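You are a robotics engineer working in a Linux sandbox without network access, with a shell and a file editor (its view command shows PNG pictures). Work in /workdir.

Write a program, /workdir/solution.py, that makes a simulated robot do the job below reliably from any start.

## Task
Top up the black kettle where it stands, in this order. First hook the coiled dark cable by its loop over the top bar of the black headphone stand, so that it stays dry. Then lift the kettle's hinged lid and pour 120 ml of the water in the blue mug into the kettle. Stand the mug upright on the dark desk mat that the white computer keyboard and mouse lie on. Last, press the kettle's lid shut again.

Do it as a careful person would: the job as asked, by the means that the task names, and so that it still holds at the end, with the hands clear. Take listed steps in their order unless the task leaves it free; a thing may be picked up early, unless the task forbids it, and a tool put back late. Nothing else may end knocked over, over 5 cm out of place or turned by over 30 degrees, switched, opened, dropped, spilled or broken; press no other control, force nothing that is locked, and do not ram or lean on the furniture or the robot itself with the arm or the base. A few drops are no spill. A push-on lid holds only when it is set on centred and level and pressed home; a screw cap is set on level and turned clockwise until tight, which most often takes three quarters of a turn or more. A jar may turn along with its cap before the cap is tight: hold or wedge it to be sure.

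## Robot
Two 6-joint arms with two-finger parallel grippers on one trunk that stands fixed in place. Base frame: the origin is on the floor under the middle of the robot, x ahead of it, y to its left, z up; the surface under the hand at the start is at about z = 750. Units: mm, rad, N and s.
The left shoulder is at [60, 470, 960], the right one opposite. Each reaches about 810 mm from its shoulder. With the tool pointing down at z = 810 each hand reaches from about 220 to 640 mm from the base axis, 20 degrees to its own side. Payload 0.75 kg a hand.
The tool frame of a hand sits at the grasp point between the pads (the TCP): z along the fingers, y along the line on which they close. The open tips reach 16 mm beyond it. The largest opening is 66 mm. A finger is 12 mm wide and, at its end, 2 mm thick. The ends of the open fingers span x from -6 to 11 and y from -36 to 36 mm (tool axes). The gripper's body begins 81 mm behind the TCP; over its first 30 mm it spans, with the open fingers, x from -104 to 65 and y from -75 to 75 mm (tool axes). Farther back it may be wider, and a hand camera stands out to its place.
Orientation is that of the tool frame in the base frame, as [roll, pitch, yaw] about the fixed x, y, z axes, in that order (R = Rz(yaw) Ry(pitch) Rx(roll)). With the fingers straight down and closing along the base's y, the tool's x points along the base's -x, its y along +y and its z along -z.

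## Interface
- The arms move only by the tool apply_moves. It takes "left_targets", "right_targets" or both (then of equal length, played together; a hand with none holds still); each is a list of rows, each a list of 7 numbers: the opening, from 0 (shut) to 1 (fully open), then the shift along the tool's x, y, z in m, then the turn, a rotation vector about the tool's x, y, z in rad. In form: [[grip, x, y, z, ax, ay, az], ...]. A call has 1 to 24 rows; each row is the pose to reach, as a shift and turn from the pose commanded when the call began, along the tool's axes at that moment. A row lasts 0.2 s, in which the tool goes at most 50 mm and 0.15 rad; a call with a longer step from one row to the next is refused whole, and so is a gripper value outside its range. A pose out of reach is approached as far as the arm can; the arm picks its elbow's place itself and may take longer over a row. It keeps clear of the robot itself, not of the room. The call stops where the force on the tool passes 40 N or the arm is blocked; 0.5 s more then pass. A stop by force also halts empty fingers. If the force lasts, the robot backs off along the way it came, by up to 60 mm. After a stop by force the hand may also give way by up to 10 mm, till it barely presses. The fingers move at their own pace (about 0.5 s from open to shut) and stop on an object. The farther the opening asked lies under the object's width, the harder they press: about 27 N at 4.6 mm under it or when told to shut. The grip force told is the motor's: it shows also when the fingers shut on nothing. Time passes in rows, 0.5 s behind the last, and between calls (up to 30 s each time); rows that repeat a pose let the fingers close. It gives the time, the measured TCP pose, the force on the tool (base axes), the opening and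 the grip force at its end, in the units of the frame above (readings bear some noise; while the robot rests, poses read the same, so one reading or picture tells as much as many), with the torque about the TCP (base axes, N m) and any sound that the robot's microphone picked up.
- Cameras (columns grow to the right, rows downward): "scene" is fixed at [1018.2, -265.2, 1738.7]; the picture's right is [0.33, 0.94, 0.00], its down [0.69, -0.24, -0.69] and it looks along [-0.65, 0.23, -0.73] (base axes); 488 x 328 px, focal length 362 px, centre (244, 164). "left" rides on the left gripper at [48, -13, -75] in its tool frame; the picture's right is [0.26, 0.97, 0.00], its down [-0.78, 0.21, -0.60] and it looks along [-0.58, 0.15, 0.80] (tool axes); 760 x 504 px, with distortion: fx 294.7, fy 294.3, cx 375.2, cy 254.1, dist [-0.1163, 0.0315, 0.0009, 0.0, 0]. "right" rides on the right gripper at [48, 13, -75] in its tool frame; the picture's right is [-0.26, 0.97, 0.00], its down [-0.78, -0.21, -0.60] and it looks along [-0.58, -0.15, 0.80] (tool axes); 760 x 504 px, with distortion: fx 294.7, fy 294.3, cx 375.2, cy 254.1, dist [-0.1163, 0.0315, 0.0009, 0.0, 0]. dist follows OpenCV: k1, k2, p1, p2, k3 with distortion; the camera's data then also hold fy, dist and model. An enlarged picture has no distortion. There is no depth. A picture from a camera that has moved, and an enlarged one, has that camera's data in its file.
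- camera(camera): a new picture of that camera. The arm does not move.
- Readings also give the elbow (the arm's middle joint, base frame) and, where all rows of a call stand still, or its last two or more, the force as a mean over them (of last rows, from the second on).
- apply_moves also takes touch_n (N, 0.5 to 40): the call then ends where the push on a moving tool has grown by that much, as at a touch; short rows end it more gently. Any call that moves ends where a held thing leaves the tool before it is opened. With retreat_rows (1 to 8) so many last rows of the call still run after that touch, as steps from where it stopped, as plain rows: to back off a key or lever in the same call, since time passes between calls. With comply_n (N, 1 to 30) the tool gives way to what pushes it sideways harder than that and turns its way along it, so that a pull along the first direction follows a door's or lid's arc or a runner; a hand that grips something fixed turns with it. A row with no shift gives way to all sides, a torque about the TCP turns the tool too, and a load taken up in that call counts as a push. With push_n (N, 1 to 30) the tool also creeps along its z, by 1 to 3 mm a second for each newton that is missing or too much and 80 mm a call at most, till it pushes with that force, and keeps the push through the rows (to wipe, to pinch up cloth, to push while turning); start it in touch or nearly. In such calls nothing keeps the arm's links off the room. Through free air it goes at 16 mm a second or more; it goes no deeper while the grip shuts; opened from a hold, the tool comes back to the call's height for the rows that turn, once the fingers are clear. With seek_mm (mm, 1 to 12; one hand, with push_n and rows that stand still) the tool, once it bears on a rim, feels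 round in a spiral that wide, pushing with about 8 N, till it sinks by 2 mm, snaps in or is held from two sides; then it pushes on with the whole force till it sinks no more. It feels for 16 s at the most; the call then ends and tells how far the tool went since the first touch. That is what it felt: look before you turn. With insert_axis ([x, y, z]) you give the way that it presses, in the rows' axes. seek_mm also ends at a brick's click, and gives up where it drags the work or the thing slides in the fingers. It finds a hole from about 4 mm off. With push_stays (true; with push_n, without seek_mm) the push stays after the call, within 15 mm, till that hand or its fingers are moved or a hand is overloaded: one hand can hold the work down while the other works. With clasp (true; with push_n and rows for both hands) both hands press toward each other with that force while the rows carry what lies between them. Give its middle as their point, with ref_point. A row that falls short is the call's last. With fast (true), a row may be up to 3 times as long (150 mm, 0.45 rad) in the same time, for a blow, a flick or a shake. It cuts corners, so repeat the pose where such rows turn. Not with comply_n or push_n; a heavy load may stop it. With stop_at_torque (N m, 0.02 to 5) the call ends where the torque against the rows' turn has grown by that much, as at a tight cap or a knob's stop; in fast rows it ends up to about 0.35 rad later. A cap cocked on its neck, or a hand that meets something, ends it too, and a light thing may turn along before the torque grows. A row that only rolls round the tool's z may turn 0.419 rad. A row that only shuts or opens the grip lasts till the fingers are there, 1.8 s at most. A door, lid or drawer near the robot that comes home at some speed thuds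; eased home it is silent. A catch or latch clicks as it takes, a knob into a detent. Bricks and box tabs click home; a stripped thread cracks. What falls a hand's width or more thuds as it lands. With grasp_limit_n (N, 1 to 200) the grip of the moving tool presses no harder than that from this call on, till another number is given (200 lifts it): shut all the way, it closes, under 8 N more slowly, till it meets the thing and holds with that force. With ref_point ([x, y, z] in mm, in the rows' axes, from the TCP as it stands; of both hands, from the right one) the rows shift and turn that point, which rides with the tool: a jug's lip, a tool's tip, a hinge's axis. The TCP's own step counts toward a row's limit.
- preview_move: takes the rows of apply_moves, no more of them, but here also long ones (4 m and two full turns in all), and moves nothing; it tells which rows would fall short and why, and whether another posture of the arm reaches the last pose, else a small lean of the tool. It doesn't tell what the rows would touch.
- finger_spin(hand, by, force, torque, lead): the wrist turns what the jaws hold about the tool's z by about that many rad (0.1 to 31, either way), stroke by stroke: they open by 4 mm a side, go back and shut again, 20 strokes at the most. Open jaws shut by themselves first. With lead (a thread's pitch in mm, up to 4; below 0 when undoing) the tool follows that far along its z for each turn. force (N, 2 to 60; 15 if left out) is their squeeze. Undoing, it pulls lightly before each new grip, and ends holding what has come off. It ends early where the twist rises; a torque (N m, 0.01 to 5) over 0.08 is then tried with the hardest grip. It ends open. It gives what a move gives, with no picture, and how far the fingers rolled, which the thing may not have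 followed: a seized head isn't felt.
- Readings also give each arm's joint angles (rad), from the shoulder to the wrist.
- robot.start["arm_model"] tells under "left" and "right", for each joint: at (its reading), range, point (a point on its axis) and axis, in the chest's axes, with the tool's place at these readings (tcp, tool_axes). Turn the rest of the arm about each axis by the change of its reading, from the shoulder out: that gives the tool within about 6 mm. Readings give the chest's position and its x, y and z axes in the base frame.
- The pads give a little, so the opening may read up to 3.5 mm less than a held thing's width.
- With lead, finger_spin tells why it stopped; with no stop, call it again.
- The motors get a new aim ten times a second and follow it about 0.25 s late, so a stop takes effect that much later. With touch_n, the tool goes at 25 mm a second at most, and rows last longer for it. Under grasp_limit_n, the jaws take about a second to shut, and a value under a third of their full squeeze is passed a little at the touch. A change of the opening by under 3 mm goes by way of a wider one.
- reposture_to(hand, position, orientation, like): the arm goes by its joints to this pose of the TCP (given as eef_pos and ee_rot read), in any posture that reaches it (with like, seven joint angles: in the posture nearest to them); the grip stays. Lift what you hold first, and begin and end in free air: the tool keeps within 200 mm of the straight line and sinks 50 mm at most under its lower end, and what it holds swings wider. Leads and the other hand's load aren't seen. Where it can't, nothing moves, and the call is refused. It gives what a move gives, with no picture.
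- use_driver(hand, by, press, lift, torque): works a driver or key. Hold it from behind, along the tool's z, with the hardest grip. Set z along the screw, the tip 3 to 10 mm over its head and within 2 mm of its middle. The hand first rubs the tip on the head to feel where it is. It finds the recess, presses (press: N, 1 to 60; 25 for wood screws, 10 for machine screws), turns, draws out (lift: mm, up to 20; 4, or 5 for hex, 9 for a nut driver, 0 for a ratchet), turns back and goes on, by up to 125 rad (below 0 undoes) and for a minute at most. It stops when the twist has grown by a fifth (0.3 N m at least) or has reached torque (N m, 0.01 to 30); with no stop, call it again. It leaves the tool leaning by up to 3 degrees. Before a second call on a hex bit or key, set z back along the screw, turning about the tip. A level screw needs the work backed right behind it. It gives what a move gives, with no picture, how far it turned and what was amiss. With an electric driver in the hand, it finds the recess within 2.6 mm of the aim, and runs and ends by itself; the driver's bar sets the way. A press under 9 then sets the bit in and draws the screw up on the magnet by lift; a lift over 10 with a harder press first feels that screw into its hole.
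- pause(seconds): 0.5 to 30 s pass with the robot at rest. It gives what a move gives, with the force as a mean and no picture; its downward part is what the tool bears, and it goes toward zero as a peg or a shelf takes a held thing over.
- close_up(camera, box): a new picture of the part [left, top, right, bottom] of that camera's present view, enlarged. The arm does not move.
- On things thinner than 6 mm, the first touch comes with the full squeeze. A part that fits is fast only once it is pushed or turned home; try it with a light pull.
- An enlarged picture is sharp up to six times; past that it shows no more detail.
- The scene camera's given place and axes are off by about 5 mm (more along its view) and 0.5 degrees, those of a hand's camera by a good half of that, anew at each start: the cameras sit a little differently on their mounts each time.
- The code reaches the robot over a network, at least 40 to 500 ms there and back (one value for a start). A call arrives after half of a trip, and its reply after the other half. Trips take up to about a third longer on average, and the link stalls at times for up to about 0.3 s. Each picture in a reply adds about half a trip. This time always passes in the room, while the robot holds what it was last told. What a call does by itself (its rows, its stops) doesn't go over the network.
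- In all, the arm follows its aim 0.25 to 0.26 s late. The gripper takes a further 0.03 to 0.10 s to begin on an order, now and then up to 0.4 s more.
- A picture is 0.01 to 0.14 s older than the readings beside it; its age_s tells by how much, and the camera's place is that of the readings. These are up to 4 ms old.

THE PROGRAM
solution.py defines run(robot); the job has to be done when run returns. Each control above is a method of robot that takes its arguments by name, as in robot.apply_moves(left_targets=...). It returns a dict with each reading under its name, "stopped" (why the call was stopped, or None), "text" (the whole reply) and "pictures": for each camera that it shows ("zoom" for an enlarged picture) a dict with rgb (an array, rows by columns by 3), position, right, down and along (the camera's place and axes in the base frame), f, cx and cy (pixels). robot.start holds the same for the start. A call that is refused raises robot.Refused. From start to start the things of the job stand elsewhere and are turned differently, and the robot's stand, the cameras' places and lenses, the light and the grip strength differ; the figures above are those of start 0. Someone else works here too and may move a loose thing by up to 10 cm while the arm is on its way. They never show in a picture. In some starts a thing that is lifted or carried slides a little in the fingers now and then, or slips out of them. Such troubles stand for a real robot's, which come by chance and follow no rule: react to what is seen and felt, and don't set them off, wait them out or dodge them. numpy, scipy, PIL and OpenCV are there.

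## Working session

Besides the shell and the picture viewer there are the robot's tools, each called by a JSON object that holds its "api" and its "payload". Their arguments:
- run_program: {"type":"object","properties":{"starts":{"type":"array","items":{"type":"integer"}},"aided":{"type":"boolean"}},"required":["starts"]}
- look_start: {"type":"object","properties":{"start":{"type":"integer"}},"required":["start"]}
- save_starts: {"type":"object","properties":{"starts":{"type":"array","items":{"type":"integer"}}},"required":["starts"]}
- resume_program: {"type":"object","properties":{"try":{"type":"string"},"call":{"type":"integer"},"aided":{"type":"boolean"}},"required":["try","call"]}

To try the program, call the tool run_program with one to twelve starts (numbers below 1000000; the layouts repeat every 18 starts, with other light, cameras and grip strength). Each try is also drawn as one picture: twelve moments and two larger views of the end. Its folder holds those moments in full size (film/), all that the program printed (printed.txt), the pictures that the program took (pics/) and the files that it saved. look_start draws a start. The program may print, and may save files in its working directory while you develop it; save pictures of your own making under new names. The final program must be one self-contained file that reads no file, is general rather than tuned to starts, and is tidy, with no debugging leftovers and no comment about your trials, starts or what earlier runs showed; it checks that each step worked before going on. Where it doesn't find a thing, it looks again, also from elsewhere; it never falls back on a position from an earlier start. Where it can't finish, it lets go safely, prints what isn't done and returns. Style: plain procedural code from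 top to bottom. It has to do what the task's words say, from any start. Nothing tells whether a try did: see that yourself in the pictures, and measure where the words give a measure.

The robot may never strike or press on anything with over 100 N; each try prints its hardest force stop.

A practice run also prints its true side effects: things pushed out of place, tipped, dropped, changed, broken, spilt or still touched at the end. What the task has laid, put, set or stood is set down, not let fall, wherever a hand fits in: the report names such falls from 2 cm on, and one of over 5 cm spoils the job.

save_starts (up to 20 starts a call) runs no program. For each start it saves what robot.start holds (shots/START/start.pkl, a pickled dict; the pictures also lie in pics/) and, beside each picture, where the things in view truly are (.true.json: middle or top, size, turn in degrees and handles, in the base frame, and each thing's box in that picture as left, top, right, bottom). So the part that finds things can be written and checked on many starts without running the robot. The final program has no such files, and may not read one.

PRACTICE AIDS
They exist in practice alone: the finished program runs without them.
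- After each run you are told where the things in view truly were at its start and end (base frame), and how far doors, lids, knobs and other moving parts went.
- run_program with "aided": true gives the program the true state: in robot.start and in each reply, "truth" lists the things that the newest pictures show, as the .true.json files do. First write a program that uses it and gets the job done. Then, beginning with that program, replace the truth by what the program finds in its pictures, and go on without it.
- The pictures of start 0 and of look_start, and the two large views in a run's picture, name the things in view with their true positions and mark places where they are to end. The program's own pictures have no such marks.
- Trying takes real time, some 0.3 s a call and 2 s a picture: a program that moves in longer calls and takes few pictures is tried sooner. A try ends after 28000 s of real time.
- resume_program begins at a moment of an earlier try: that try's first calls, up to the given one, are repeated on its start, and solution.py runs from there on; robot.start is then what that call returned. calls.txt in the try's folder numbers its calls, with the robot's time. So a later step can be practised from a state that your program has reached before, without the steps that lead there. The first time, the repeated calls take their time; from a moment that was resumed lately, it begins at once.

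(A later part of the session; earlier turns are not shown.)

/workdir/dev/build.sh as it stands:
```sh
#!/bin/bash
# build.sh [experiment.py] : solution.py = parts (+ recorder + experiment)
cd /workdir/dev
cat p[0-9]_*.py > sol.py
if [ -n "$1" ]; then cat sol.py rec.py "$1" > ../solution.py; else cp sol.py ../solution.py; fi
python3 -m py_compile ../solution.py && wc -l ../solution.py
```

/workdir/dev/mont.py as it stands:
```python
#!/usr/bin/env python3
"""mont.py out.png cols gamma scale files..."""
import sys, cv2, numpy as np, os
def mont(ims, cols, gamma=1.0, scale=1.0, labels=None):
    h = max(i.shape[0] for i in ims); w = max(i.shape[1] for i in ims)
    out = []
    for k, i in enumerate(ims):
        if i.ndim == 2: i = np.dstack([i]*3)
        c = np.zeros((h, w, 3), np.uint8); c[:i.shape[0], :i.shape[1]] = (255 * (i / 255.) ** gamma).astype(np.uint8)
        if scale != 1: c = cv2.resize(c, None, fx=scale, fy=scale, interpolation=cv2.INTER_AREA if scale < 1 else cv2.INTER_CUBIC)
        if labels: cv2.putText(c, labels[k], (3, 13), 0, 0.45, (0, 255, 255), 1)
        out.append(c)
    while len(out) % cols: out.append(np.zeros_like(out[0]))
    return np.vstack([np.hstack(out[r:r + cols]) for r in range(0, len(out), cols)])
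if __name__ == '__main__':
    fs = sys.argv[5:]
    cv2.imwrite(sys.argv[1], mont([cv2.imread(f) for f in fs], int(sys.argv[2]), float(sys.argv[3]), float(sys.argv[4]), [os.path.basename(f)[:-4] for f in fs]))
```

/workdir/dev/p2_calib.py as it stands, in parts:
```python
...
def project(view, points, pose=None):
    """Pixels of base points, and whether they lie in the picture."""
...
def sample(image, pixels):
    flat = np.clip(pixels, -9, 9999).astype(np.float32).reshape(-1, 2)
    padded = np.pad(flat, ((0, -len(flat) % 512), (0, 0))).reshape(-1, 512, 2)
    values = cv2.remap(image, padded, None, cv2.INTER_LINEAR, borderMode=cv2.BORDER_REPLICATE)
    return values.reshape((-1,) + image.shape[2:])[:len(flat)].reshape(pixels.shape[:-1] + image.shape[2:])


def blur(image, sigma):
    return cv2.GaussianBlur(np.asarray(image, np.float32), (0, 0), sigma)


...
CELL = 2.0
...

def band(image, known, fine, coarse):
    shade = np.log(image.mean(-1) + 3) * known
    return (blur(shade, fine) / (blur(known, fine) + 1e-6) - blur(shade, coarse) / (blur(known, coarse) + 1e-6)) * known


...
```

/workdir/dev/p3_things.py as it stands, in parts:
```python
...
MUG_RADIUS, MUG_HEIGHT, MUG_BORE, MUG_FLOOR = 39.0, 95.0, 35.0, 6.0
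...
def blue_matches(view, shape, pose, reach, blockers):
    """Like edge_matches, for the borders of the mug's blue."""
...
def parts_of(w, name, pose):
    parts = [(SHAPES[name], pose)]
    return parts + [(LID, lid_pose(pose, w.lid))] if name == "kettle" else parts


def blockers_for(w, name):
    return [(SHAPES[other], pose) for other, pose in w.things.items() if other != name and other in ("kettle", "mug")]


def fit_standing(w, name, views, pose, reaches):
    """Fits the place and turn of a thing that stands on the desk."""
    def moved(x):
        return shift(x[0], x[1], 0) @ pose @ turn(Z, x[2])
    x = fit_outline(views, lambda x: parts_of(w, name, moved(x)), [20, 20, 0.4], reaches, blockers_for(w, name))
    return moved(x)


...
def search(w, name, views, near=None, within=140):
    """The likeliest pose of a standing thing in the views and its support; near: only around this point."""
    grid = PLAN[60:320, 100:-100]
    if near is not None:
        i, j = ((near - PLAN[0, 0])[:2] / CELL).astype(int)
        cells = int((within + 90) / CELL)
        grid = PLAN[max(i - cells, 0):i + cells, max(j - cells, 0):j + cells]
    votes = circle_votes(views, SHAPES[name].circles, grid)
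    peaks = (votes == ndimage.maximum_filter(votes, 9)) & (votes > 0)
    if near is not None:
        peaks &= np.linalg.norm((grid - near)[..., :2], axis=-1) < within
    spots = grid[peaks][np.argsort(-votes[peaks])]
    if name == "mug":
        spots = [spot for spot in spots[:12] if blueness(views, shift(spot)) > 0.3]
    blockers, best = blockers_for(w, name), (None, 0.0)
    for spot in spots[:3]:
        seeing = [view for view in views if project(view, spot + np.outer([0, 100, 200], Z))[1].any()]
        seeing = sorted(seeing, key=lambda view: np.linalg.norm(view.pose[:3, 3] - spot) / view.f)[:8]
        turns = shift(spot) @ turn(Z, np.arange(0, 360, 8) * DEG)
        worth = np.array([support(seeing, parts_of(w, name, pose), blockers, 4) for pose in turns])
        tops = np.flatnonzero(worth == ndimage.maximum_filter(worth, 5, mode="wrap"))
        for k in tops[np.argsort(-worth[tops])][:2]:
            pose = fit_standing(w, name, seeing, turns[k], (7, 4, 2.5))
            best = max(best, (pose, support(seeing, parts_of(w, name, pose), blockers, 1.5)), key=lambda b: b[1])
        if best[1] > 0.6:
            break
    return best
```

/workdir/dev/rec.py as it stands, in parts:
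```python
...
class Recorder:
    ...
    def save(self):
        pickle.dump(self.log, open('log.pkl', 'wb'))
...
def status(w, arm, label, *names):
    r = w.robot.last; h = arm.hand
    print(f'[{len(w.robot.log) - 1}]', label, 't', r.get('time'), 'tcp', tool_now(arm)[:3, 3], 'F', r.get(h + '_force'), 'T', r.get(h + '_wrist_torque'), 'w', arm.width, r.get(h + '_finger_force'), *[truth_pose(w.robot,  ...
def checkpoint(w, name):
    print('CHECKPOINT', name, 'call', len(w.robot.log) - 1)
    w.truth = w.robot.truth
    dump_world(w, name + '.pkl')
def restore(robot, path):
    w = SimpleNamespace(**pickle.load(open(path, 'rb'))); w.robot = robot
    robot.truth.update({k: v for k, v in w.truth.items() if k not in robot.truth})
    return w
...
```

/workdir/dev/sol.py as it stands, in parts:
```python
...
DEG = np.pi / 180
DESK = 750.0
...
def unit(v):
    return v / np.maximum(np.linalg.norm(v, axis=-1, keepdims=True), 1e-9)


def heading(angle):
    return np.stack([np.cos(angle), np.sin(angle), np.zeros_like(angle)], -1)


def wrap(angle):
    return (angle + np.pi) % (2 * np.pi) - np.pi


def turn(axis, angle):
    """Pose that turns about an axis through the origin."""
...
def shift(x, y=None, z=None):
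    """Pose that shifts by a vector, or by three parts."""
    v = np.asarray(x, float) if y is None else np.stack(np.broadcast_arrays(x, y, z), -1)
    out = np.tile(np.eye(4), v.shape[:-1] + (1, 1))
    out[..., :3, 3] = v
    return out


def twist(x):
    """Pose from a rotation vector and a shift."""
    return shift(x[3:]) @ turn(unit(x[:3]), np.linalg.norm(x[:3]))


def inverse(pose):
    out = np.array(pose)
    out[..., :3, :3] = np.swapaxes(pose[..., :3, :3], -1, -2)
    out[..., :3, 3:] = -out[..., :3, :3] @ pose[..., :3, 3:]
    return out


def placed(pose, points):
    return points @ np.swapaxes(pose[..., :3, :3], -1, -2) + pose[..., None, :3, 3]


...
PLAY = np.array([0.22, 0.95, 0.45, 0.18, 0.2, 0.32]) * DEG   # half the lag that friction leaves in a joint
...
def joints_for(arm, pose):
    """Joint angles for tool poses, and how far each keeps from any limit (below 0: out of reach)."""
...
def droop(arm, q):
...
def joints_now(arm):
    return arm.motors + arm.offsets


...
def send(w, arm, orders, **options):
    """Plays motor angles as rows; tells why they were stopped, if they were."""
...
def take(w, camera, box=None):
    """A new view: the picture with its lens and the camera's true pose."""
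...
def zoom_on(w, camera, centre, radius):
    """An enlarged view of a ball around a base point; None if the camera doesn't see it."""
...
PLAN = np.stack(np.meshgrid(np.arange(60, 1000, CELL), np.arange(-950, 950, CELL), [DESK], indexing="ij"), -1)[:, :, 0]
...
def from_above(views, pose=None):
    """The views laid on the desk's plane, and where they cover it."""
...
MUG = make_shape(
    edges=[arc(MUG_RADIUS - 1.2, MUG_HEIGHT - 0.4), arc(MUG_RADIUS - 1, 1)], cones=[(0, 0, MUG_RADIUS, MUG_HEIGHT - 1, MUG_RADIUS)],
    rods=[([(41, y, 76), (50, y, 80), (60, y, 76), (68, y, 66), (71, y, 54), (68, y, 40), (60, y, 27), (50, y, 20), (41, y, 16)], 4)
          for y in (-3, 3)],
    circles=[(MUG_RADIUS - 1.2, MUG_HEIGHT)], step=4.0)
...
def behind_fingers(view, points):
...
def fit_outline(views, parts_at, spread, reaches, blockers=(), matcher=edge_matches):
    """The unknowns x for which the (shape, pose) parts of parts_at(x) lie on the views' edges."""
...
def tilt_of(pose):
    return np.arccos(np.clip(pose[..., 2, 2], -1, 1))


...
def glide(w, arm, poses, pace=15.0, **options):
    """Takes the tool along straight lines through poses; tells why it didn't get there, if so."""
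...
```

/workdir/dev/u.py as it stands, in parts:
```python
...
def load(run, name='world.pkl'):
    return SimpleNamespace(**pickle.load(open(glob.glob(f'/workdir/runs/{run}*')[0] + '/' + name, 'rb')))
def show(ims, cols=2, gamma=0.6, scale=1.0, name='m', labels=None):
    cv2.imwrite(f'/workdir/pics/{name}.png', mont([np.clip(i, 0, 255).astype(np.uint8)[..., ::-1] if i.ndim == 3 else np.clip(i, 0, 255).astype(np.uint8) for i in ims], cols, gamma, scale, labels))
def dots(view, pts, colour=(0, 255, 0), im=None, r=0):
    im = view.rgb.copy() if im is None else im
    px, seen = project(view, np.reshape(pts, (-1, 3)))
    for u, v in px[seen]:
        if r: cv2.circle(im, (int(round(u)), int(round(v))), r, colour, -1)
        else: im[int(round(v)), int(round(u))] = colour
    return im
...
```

View /workdir/pics/m.png

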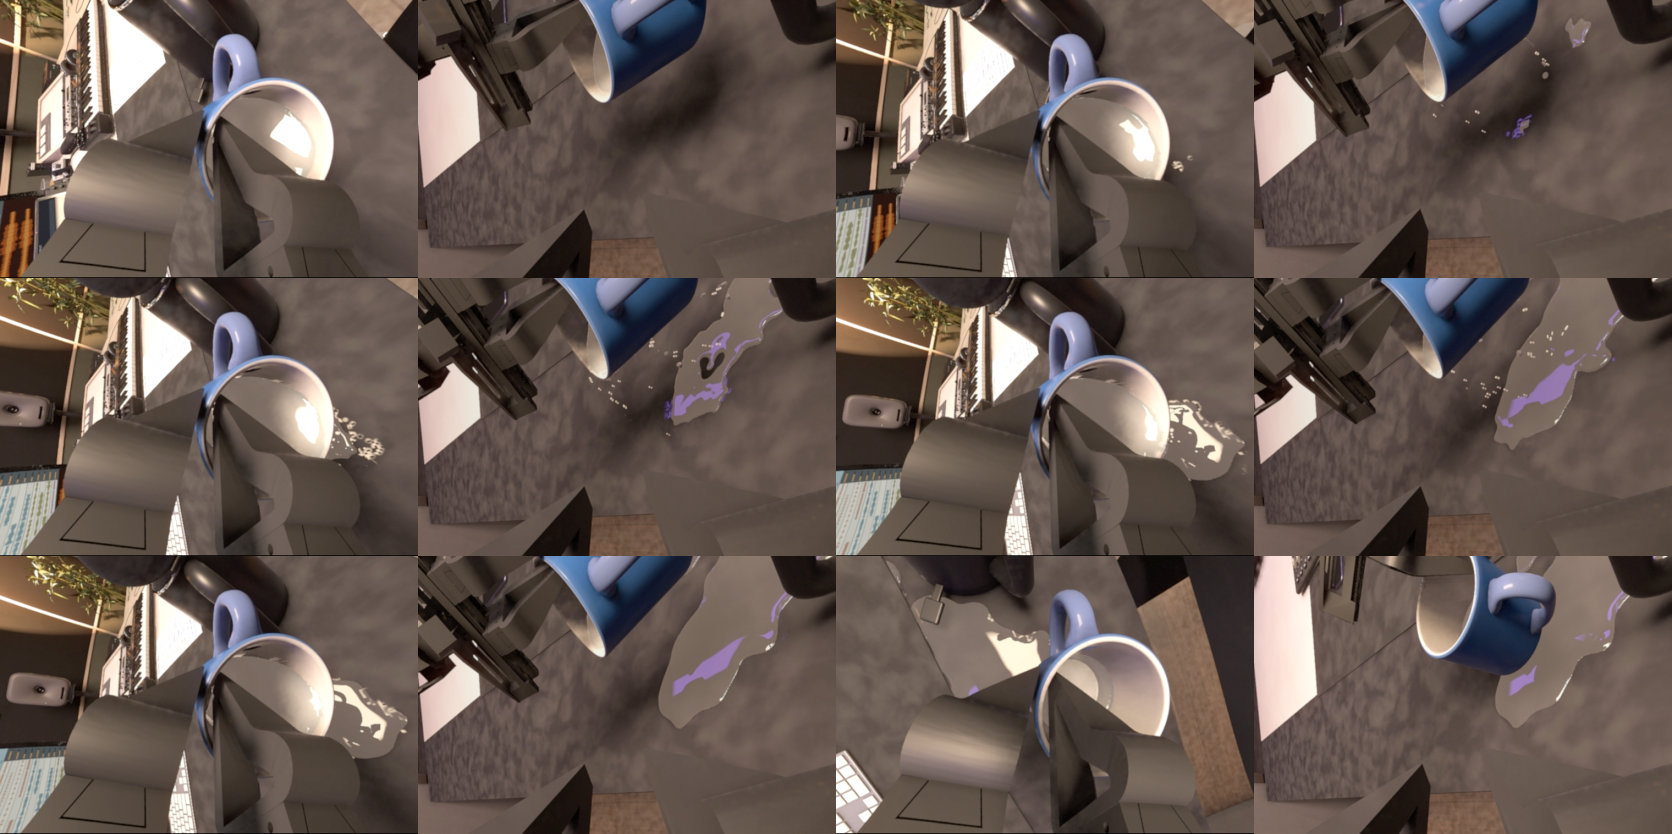

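```bash
cd /workdir/dev; cat > t17.py <<'EOF'
from u import *
w = load(sys.argv[1], 'poured.pkl')
ims = []
for k in (7, 9, 11, 13):
    v, l = w.shots[k], w.shots[k - 1]
    M = l.tool @ w.arms['left'].load.pose
    down = unit(-Z - (-Z @ M[:3, 2]) * M[:3, 2])
    lip, foot = M[:3, 3] + 95 * M[:3, 2] + 38 * down, M[:3, 3] + 39 * down
    im = (255 * (v.rgb / 255.) ** 0.7).astype(np.uint8)
    for p in (lip, foot):
        im = dots(v, np.linspace(p, [p[0], p[1], 750], 12), im=im, r=1)
    ims.append(im)
show(ims, 2, 1.0, 1.05)
EOF
python3 t17.py 011
```

```text
(no output)
```

View /workdir/pics/m.png

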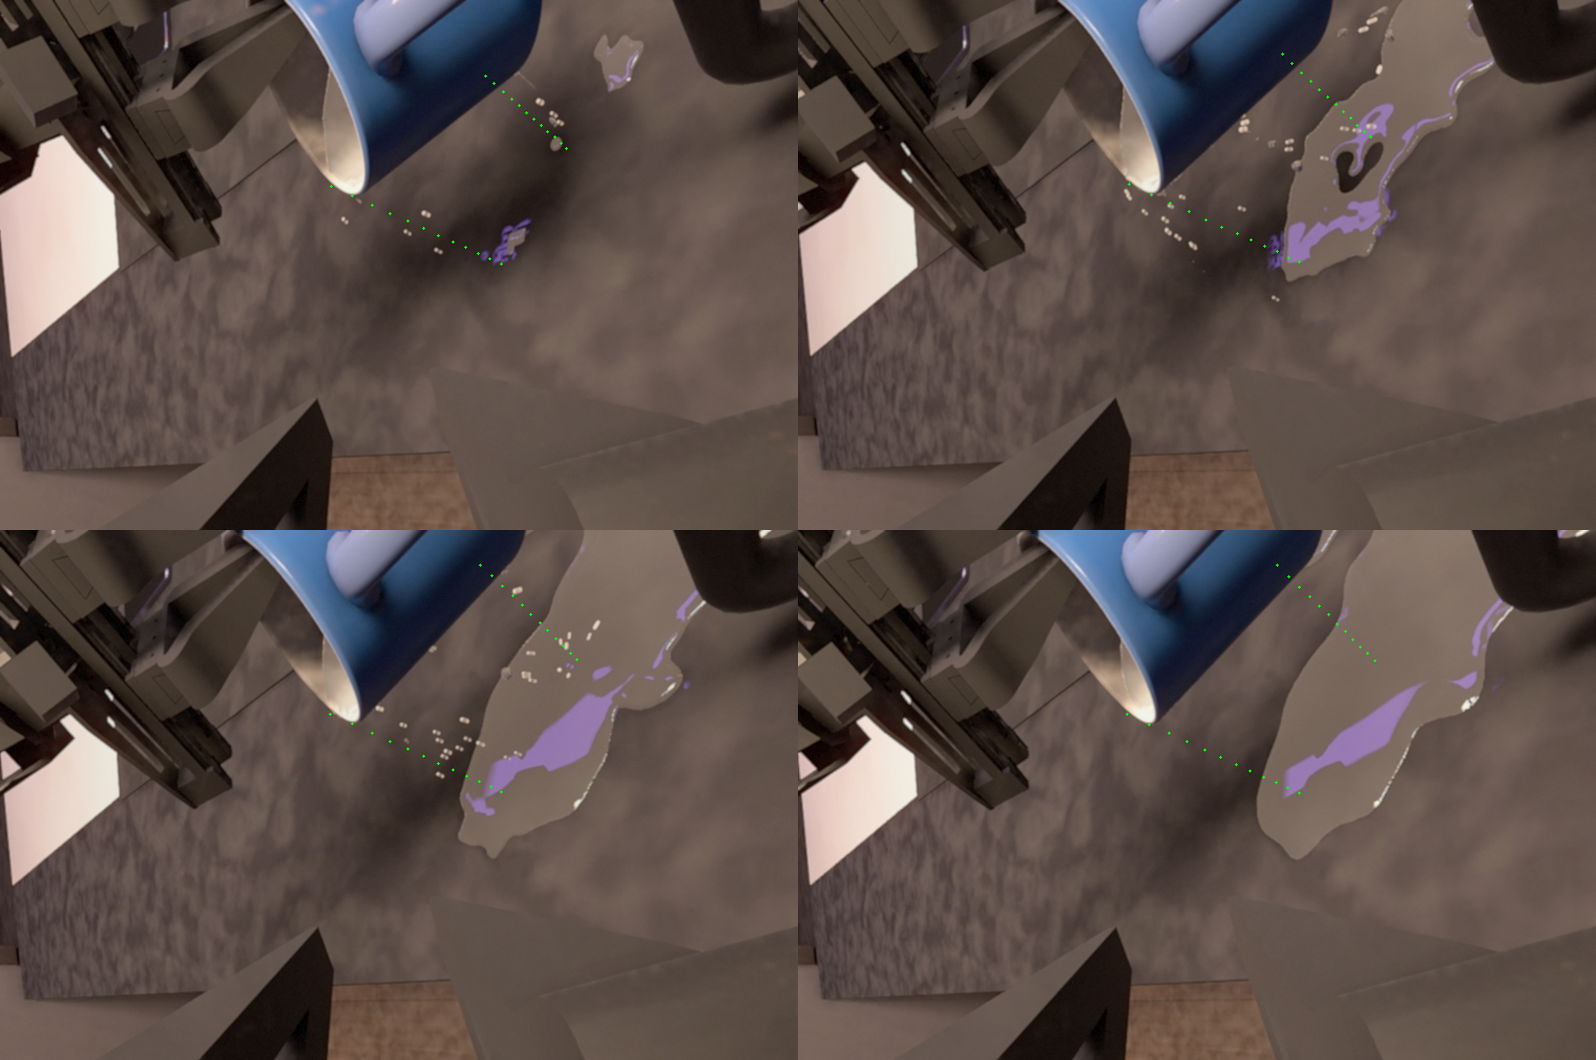

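```bash
cd /workdir/dev; cat > common.py <<'EOF'
def fit6(views, pose, reaches=(10, 6, 3, 1.5, 1)):
    base = pose @ shift(0, 0, 85)
    f = lambda x: [(MUG, base @ twist(np.r_[x[:2], 0, x[2:]]) @ shift(0, 0, -85))]
    return f(fit_outline(views, f, [0.15, 0.15, 10, 10, 10], reaches, matcher=blue_matches))[0][1]
def play(w, arm, path, **options):
    """one row for each joint goal"""
    orders, before = [], joints_now(arm) - arm.offsets
    for goal in path - arm.offsets:
        arm.lean = np.clip(arm.lean + (goal - before) / (0.15 * DEG), -1, 1)
        orders.append(goal - droop(arm, goal) - arm.bias + PLAY * arm.lean); before = goal
    return send(w, arm, orders, **options)
EOF
cat common.py > e5.py; cat >> e5.py <<'EOF'
def run(robot):
    robot = Recorder(robot)
    try:
        w = restore(robot, '/workdir/runs/011_start0/ready.pkl')
        L, R = w.arms['left'], w.arms['right']
        hold = L.load.pose; g = inverse(hold)
        lip = wrap(np.arctan2(g[1, 3], g[0, 3]) + np.pi); toward = 140 * DEG
        spot = np.array([380, 200, 900.]); k = spot - [0, 0, 50]
        def poses(toward, tilts):
            return shift(spot) @ turn(Z, toward) @ turn(Y, tilts) @ shift(-37, 0, -95) @ turn(Z, -lip)
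        shots = w.shots = []
        print(glide(w, L, poses(toward, 40 * DEG) @ g, 6)); robot.pause(seconds=2)
        checkpoint(w, 'tilted')
        print(play(w, L, joints_for(L, poses(toward, np.array([46, 53.5, 61, 68]) * DEG) @ g)[0])); status(w, L, 'over')
        print(robot.log[-1][3].keys())
        for i in range(8):
            shots.append(take(w, 'right') if i % 2 == 3 else zoom_on(w, 'right', k, 150))
        robot.pause(seconds=0.5); status(w, L, 'after', 'mug')
        print(play(w, L, joints_for(L, poses(toward, np.array([61, 53.5, 46, 40]) * DEG) @ g)[0])); status(w, L, 'back')
        print(glide(w, L, poses(toward, 5 * DEG) @ g, 8)); robot.pause(seconds=4)
        shots.append(take(w, 'left'))
        checkpoint(w, 'poured')
    finally:
        robot.save()
EOF
./build.sh e5.py; grep -n "" ../runs/011_start0/calls.txt | sed -n 120,133p | cut -c1-150
```

```text
1287 ../solution.py
120:120 273.5 s camera
121:121 277.2 s apply_moves
122:122 277.0 s camera
123:123 279.8 s apply_moves
124:124 285.6 s apply_moves
125:125 287.4 s apply_moves
126:126 287.5 s camera
127:127 287.7 s camera
128:128 287.9 s camera
129:129 288.2 s close_up
130:130 293.1 s apply_moves
131:131 298.0 s apply_moves
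132:132 302.9 s apply_moves
133:133 308.0 s apply_moves
```

{"api": "resume_program", "payload": {"try": "011_start0", "call": 129, "aided": true}}

```text
start 0: the program ran to its end; ended at 321 s after 19 calls; force stops 0; side effects: spilled 101 ml or g; mug blue is still touched; something was spilt; picture: runs/012_start0/film.png
truly, at the start (base frame, mm): coiled cable middle [379.0, -242.0, 757.0], turned -179.0 degrees; headphone stand top [398.0, -406.0, 1020.0], turned -55.0 degrees; kettle lid middle [433.0, -68.0, 949.0], turned to -0.0 degrees (shut 0.0, open 82.0); mug middle [370.0, 230.0, 797.0], turned -116.0 degrees; kettle middle [426.0, -41.0, 848.0], turned 104.0 degrees; desk mat middle [716.0, 305.0, 751.0], turned -91.0 degrees; headphone stand middle [405.0, -401.0, 890.0], turned -55.0 degrees
truly, at the end (base frame, mm): coiled cable middle [445.0, -230.0, 757.0], turned -180.0 degrees; headphone stand top [398.0, -406.0, 1020.0], turned -55.0 degrees; kettle lid middle [420.0, -20.0, 1006.0], turned to 82.0 degrees (shut 0.0, open 82.0); mug middle [403.0, 150.0, 857.0], turned -103.0 degrees; kettle middle [426.0, -41.0, 848.0], turned 104.0 degrees; desk mat middle [716.0, 305.0, 751.0], turned -91.0 degrees; kettle switch middle [514.0, 7.0, 772.0], turned to 0.0 degrees (shut 0.0, open 14.0); number pad point key middle [758.0, 142.0, 759.0], slid to -0.0 (shut 0.0, open 2.0); number pad comma key middle [758.0, 123.0, 759.0], slid to -0.0 (shut 0.0, open 2.0); number pad zero key middle [758.0, 170.0, 759.0], slid to -0.0 (shut 0.0, open 2.0); arrow right key middle [758.0, 201.0, 759.0], slid to -0.0 (shut 0.0, open 2.0); arrow down key middle [759.0, 220.0, 759.0], slid to -0.0 (shut 0.0, open 2.0);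 arrow left key middle [759.0, 239.0, 759.0], slid to -0.0 (shut 0.0, open 2.0); number pad three key middle [777.0, 142.0, 760.0], slid to -0.0 (shut 0.0, open 2.0); number pad two key middle [777.0, 160.0, 760.0], slid to -0.0 (shut 0.0, open 2.0); number pad ok key middle [776.0, 123.0, 760.0], slid to -0.0 (shut 0.0, open 2.0)
truly, parts that move: kettle lid turns from 0 (shut) to 82 (open) degrees: -0 at the start, -0 to 82 on the way, 82 at the end; kettle switch turns from 0 (shut) to 14 (open) degrees: 0 at the start, 0 to 0 on the way, 0 at the end; arrow down key slides from 0 (shut) to 2 (open) mm: -0 at the start, -0 to -0 on the way, -0 at the end; arrow right key slides from 0 (shut) to 2 (open) mm: -0 at the start, -0 to -0 on the way, -0 at the end; arrow left key slides from 0 (shut) to 2 (open) mm: -0 at the start, -0 to -0 on the way, -0 at the end; number pad zero key slides from 0 (shut) to 2 (open) mm: -0 at the start, -0 to -0 on the way, -0 at the end; right ctrl key slides from 0 (shut) to 2 (open) mm: -0 at the start, -0 to -0 on the way, -0 at the end; number pad point key slides from 0 (shut) to 2 (open) mm: -0 at the start, -0 to -0 on the way, -0 at the end
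None
CHECKPOINT tilted call 4
None
[5] over t 303.9 tcp [410.55 174.29 960.41] F [13.3, -6.4, -11.3] T [0.37, 0.07, 0.13] w 7.4 26.8
dict_keys([])
[14] after t 306.6 tcp [410.55 174.29 960.41] F [12.3, -5.8, -10.2] T [0.38, 0.06, 0.06] w 7.4 26.8 {'centre': [415.0, 142.0, 925.0], 'yaw': -119.0, 'tilt': 68, 'foot_top_z': [850.0, 1000.0]}
None
[15] back t 308.2 tcp [428.06 158.76 939.42] F [-15.1, 6.7, -3.0] T [0.0, -0.11, 0.25] w 7.3 27.0
None
CHECKPOINT poured call 19
```

```bash
cd /workdir/dev; cat > t17.py <<'EOF'
from u import *
w = load(sys.argv[1], 'poured.pkl')
show([v.rgb for v in w.shots], 3, 0.7, 0.72)
EOF
python3 t17.py 012; tail -22 ../runs/012_start0/calls.txt
```

```text
127 287.7 s camera
128 287.9 s camera
129 288.2 s close_up
130 292.1 s apply_moves
131 296.0 s apply_moves
132 299.8 s apply_moves
133 302.4 s pause
134 303.9 s apply_moves
135 304.0 s close_up
136 304.2 s close_up
137 304.4 s close_up
138 304.6 s close_up
139 304.8 s close_up
140 305.0 s close_up
141 305.2 s close_up
142 305.4 s close_up
143 306.6 s pause
144 308.2 s apply_moves
145 312.3 s apply_moves
146 316.3 s apply_moves
147 321.0 s pause
148 321.1 s camera
```

View /workdir/pics/m.png

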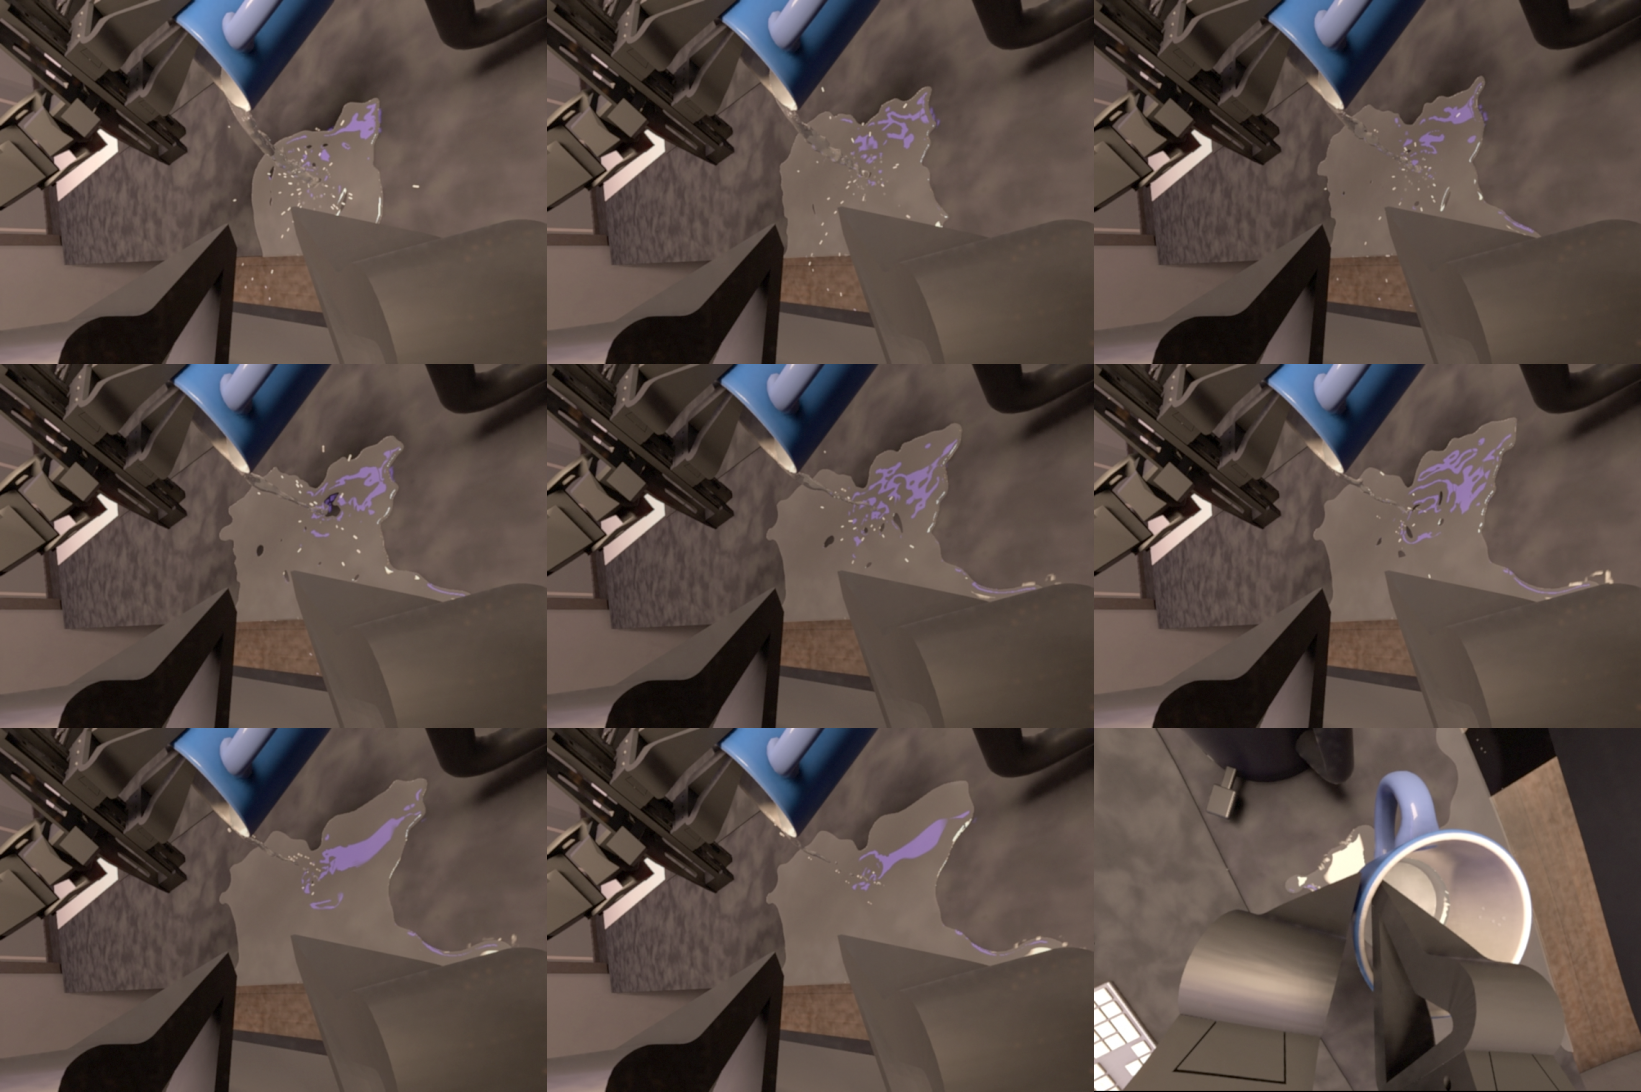

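```bash
cd /workdir/dev; cat > t18.py <<'EOF'
from u import *
ims = []
for run, name in (('005_start0', 'surveyed.pkl'), ('004_start15', 'world.pkl'), ('003_start4', 'calib.pkl'), ('003_start7', 'calib.pkl')):
    try: w = load(run, name)
    except Exception as e: print(run, e); continue
    hands = [v for v in w.views if v.camera != 'scene']
    print(run, len(w.views), len(hands))
    stack = []
    for v in w.views:
        im, seen = from_above([v])
        if v.camera != 'scene' and hasattr(v, 'tool'):
            seen &= ~behind_fingers(v, PLAN.reshape(-1, 3)).reshape(seen.shape)
        stack.append(np.where(seen[..., None], im, np.nan))
    med = np.nan_to_num(np.nanmedian(np.array(stack)[-len(hands):], 0))
    ims.append(med[::-1, ::-1][:, 100:-100])
show(ims, 2, 0.6, 1.05)
EOF
python3 t18.py 2>&1 | grep -v Warn
```

```text
  med = np.nan_to_num(np.nanmedian(np.array(stack)[-len(hands):], 0))
005_start0 18 12
004_start15 18 12
003_start4 types.SimpleNamespace() argument after ** must be a mapping, not tuple
003_start7 types.SimpleNamespace() argument after ** must be a mapping, not tuple
```

View /workdir/pics/m.png

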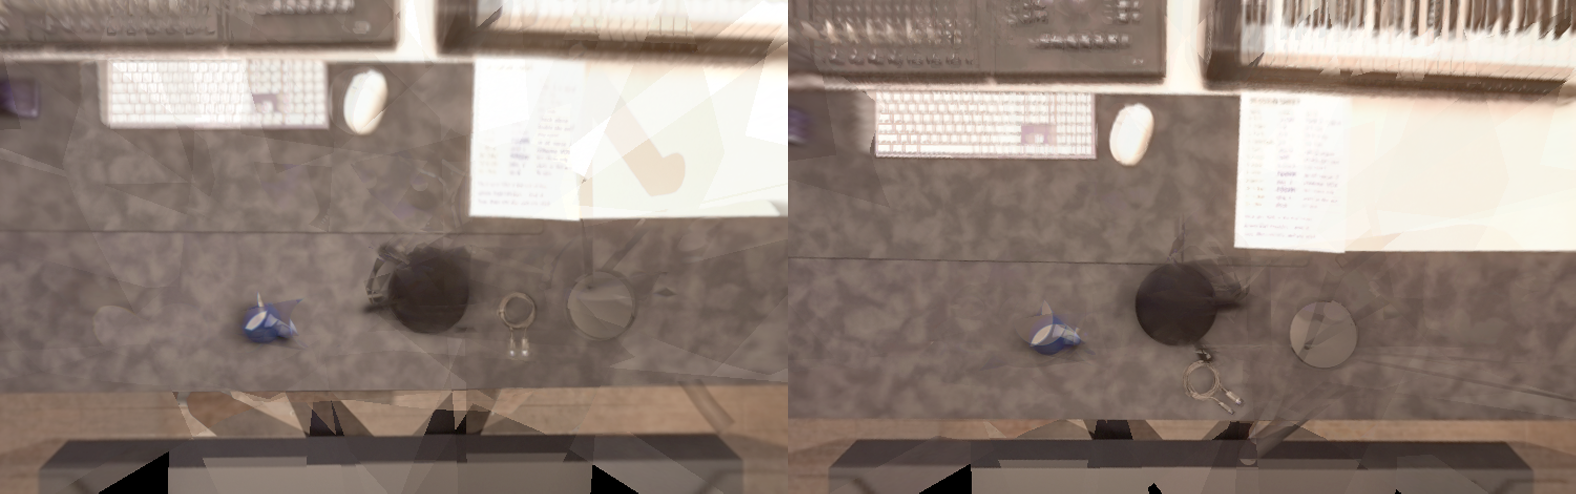

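```bash
cd /workdir/dev; python3 - <<'EOF'
import re
s = open('p2_calib.py').read()
s = s.replace('''def band(image, known, fine, coarse):''', '''def cell_of(points):
    return tuple(np.clip(np.round((points[..., k] - PLAN[0, 0, k]) / CELL).astype(int), 0, PLAN.shape[k] - 1) for k in (0, 1))


def band(image, known, fine, coarse):''')
open('p2_calib.py', 'w').write(s)

s = open('p3_things.py').read()
s = s.replace('''def fit_standing(w, name, views, pose, reaches):
    """Fits the place and turn of a thing that stands on the desk."""
    def moved(x):
        return shift(x[0], x[1], 0) @ pose @ turn(Z, x[2])
    x = fit_outline(views, lambda x: parts_of(w, name, moved(x)), [20, 20, 0.4], reaches, blockers_for(w, name))
    return moved(x)
''', '''def fit_standing(w, name, views, pose, reaches, spread=(20, 20, 0.01, 0.4)):
    """Fits the place and the turn of a thing that stands upright."""
    def moved(x):
        return shift(x[:3]) @ pose @ turn(Z, x[3])
    return moved(fit_outline(views, lambda x: parts_of(w, name, moved(x)), spread, reaches, blockers_for(w, name)))


def fit_rim(view, mug, reaches, tilt=0.15):
    """Fits the mug's place and tilt to the borders of its blue; also gives the share of the rim that shows."""
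    def moved(x):
        return mug @ shift(0, 0, 85) @ twist(np.r_[x[:2], 0, x[2:]]) @ shift(0, 0, -85)
    pose = moved(fit_outline([view], lambda x: [(MUG, moved(x))], [tilt, tilt, 10, 10, 10], reaches, matcher=blue_matches))
    points, pixels, normals, size = blue_matches(view, MUG, pose, 1.5, ())
    miss = ((project(view, placed(pose, points))[0] - pixels) * normals).sum(1) * size
    return pose, np.sum((np.abs(miss) < 0.7) & (points[:, 2] > MUG_HEIGHT - 1)) / 120
''')
s = s.replace('''        i, j = ((near - PLAN[0, 0])[:2] / CELL).astype(int)
''', '''        i, j = cell_of(near)
''')
s = s.rstrip('\n') + '''


def find_mat(w):
    """The mat shows as a long, thin, dark line with the white keyboard behind it; also maps where the desk is bare."""
    maps, ridge, cover = [], 0, 0
    for view in w.views:
        if view.camera != "scene":
            image, seen = from_above([view])
            seen &= ~behind_fingers(view, PLAN.reshape(-1, 3)).reshape(seen.shape)
            maps.append(np.ma.array(image[::2, ::2], mask=np.dstack([~seen[::2, ::2]] * 3)))
            shade = np.log(image.mean(-1) + 3)
            before, behind = np.roll(shade, 2, 0), np.roll(shade, -2, 0)
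            even = ndimage.minimum_filter(seen, 7) & (np.abs(before - behind) < 0.2) & (before < np.log(170))
            ridge, cover = ridge + even * np.clip(np.minimum(before, behind) - shade, 0, 0.15), cover + even
    ridge = blur(ridge / (cover + 1), 0.6)
    yaw, depth = np.meshgrid(np.arange(-15, 15, 0.2) * DEG, np.arange(380, 720, 1.0))
    along = np.arange(-500, 700, 4.0)
    best = np.argmax([ridge[cell_of(d * X + along[:, None] * heading(row + np.pi / 2)[:, None])].mean(-1)
                      for row, d in zip(yaw, depth[:, 0])])
    inward, edge = heading(yaw.flat[best]), depth.flat[best] * X + DESK * Z
    line = ndimage.median_filter(ridge[cell_of(edge + along[:, None] * np.cross(Z, inward))], 21)
    shown = along[line > max(0.5 * np.percentile(line, 75), 0.012)]
    colour = np.log(np.ma.median(np.ma.stack(maps), 0).filled(255).repeat(2, 0).repeat(2, 1) + 3)
    inside = (PLAN - edge) @ inward
    odd = blur(colour - np.median(colour[(np.abs(inside) < 100) & (np.abs(PLAN[..., 1]) < 500)], 0), 1.5)
    white = (odd.mean(-1) > 0.7) & (inside > 0)
    if len(shown) < 100 or white[(inside < 330) & (PLAN[..., 1] > shown.min())].sum() < 2000:
        return None
    bare = (np.abs(odd.mean(-1)) < 0.55) & (np.abs(odd[..., 0] - odd[..., 2]) < 0.3)
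    return SimpleNamespace(edge=edge, inward=inward, ends=(shown.min(), shown.max()), bare=CELL * ndimage.distance_transform_edt(bare),
                           clutter=CELL * ndimage.distance_transform_edt(~white & (inside < 330)))


def water_level(view, mug):
    """Height in the mug's middle of the level at which its far wall loses red, and how clear that step is."""
    eye = placed(inverse(mug), view.pose[None, :3, 3])[0]
    out = MUG_BORE * heading(np.arctan2(-eye[1], -eye[0]) + np.arange(-60, 61, 2) * DEG)
    levels = np.arange(MUG_FLOOR + 1, MUG_HEIGHT - 8, 0.25)
    wall = out + (levels[:, None] - out @ mug[2, :3] / mug[2, 2])[..., None] * Z
    mouth = wall + ((MUG_HEIGHT - wall[..., 2:]) / (eye[2] - wall[..., 2:])) * (eye - wall)
    points = placed(mug, wall.reshape(-1, 3))
    pixels, seen = project(view, points)
    colour = sample(blur(view.rgb, 0.8), pixels).reshape(wall.shape)
    seen = ((seen & ~behind_fingers(view, points)).reshape(wall.shape[:2]) & (colour[..., 0] < 245)
            & (np.hypot(mouth[..., 0], mouth[..., 1]) < MUG_BORE - 1.5) & (wall[..., 2] > MUG_FLOOR + 0.5))
    red = ndimage.uniform_filter1d(np.log((colour[..., 0] + 5) / (colour[..., 1] + 5)), 9, 0)
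    seen = ndimage.minimum_filter1d(seen, 25, 0, mode="constant")
    step = (np.clip(np.roll(red, -8, 0) - np.roll(red, 8, 0), -0.09, 0.09) * seen).sum(1) / (seen.sum(1) + 8)
    top = step > step.max() - 0.15 * np.abs(step.max()) - 1e-6
    top &= np.abs(levels - levels[step.argmax()]) < 4
    return levels[top].mean(), step.max()


'''
open('p3_things.py', 'w').write(s)
EOF
./build.sh; cat > t18.py <<'EOF'
from u import *
ims = []
for run, name in (('005_start0', 'surveyed.pkl'), ('004_start15', 'world.pkl')):
    w = load(run, name); t = time.time()
    m = find_mat(w); print(time.time() - t, m.edge, m.inward, m.ends)
    ims += [(m.bare * 2)[::-1, ::-1][:, 100:-100], (m.clutter * 2)[::-1, ::-1][:, 100:-100]]
show(ims, 2, 0.6, 1.0)
for run, name in (('006_start0', 'pinched.pkl'), ('004_start15', 'world.pkl'), ('004_start0', 'world.pkl')):
    w = load(run, name); w.lid = 0
    vs = w.shots[:6] if run[2] == '6' else w.shots['mug']
    M = w.things['mug'] if run[2] == '6' else search(w, 'mug', vs)[0]
    for v in vs:
        v.cache = {}
        P, share = fit_rim(v, M, (10, 6, 3, 1.5, 1), 0.002)
        eye = placed(inverse(P), v.pose[None, :3, 3])[0]
        print(run, round(np.hypot(*eye[:2])), round(eye[2]), round(v.f), P[:3, 3], round(share, 2), np.array(water_level(v, P)) * [1, 100])
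for run, name, ks in (('008_start0', 'shaken.pkl', range(2, 13)), ('011_start0', 'poured.pkl', (0, 2, 4, 14)), ('012_start0', 'poured.pkl', (8,))):
    w = load(run, name); hold = inverse(w.g) if run[2] == '8' else w.arms['left'].load.pose
    for k in ks:
        v = w.shots[k]; v.cache = {}
        P, share = fit_rim(v, v.tool @ hold, (10, 6, 3, 1.5, 1)); hold = inverse(v.tool) @ P
        print(run, k, round(tilt_of(P) / DEG, 1), round(share, 2), np.array(water_level(v, P)) * [1, 100])
EOF
python3 t18.py
```

```text
1270 ../solution.py
5.064552068710327 [554.   0. 750.] [ 1.   -0.01  0.  ] (np.float64(-280.0), np.float64(664.0))
4.44983696937561 [495.   0. 750.] [ 1.   -0.02  0.  ] (np.float64(-232.0), np.float64(696.0))
006_start0 95 258 295 [380.11 249.81 751.5 ] 0.59 [55.88  4.98]
006_start0 97 257 666 [381.34 249.46 751.99] 0.49 [53.    7.62]
006_start0 174 233 295 [383.3  248.96 747.82] 0.37 [56.5   4.95]
006_start0 173 231 808 [382.16 249.42 749.28] 0.32 [55.62  7.37]
006_start0 33 223 295 [379.62 251.28 751.86] 0.57 [8.88 0.  ]
006_start0 32 172 295 [379.61 251.6  751.41] 0.42 [69.29  0.28]
004_start15 44 251 295 [358.11 254.32 749.89] 0.73 [54.62  3.26]
004_start15 44 250 497 [358.18 254.29 751.03] 1.0 [53.38  6.21]
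004_start15 135 229 295 [359.57 253.44 745.88] 0.52 [56.25  5.87]
004_start15 135 227 491 [359.81 253.67 748.57] 0.17 [53.25  7.47]
004_start15 78 263 295 [357.84 253.29 747.87] 0.58 [54.75  5.71]
004_start15 77 259 616 [358.63 253.76 751.14] 0.78 [53.12  7.77]
004_start15 151 242 295 [359.84 248.94 743.  ] 0.38 [56.62  5.67]
004_start15 147 235 720 [358.56 252.34 749.39] 0.24 [53.25  7.88]
004_start15 210 243 295 [363.54 251.68 743.55] 0.47 [55.88  5.4 ]
004_start15 209 242 662 [362.25 252.62 744.69] 0.31 [55.5   7.17]
004_start0 55 248 295 [377.53 249.98 749.1 ] 0.68 [55.12  3.76]
004_start0 55 247 510 [377.75 249.91 750.28] 1.0 [53.5   6.23]
004_start0 144 226 295 [380.55 249.6  744.35] 0.35 [57.    5.16]
004_start0 144 224 506 [380.66 249.76 746.01] 0.01 [55.    7.03]
004_start0 67 260 295 [379.06 249.83 749.89] 0.78 [54.5   5.59]
004_start0 67 260 617 [378.6  249.58 750.18] 0.78 [52.75  7.51]
004_start0 143 243 295 [379.73 246.38 743.06] 0.28 [56.25  5.18]
004_start0 140 237 722 [378.72 249.28 748.89] 0.22 [53.    7.52]
004_start0 216 237 295 [384.66 248.51 741.71] 0.39 [56.75  3.93]
004_start0 214 235 682 [382.84 249.62 743.79] 0.32 [55.88  6.54]
008_start0 2 0.8 0.58 [17.25  0.19]
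008_start0 3 2.6 0.52 [74.25  0.17]
008_start0 4 5.5 0.47 [54.25  0.42]
008_start0 5 5.6 0.44 [53.75  2.27]
008_start0 6 5.2 0.52 [54.    1.89]
008_start0 7 4.8 0.52 [54.    1.57]
008_start0 8 25.7 0.45 [52.5   3.46]
008_start0 9 25.0 0.52 [53.25  1.  ]
008_start0 10 31.4 0.52 [53.75  1.04]
008_start0 11 18.3 0.43 [53.88  2.34]
008_start0 12 5.8 0.51 [53.75  1.86]
011_start0 0 5.7 0.45 [53.75  1.93]
011_start0 2 5.7 0.45 [53.75  1.97]
011_start0 4 45.0 0.4 [49.25  2.23]
011_start0 14 5.5 0.45 [39.5   1.42]
012_start0 8 5.5 0.44 [27.25  1.46]
```

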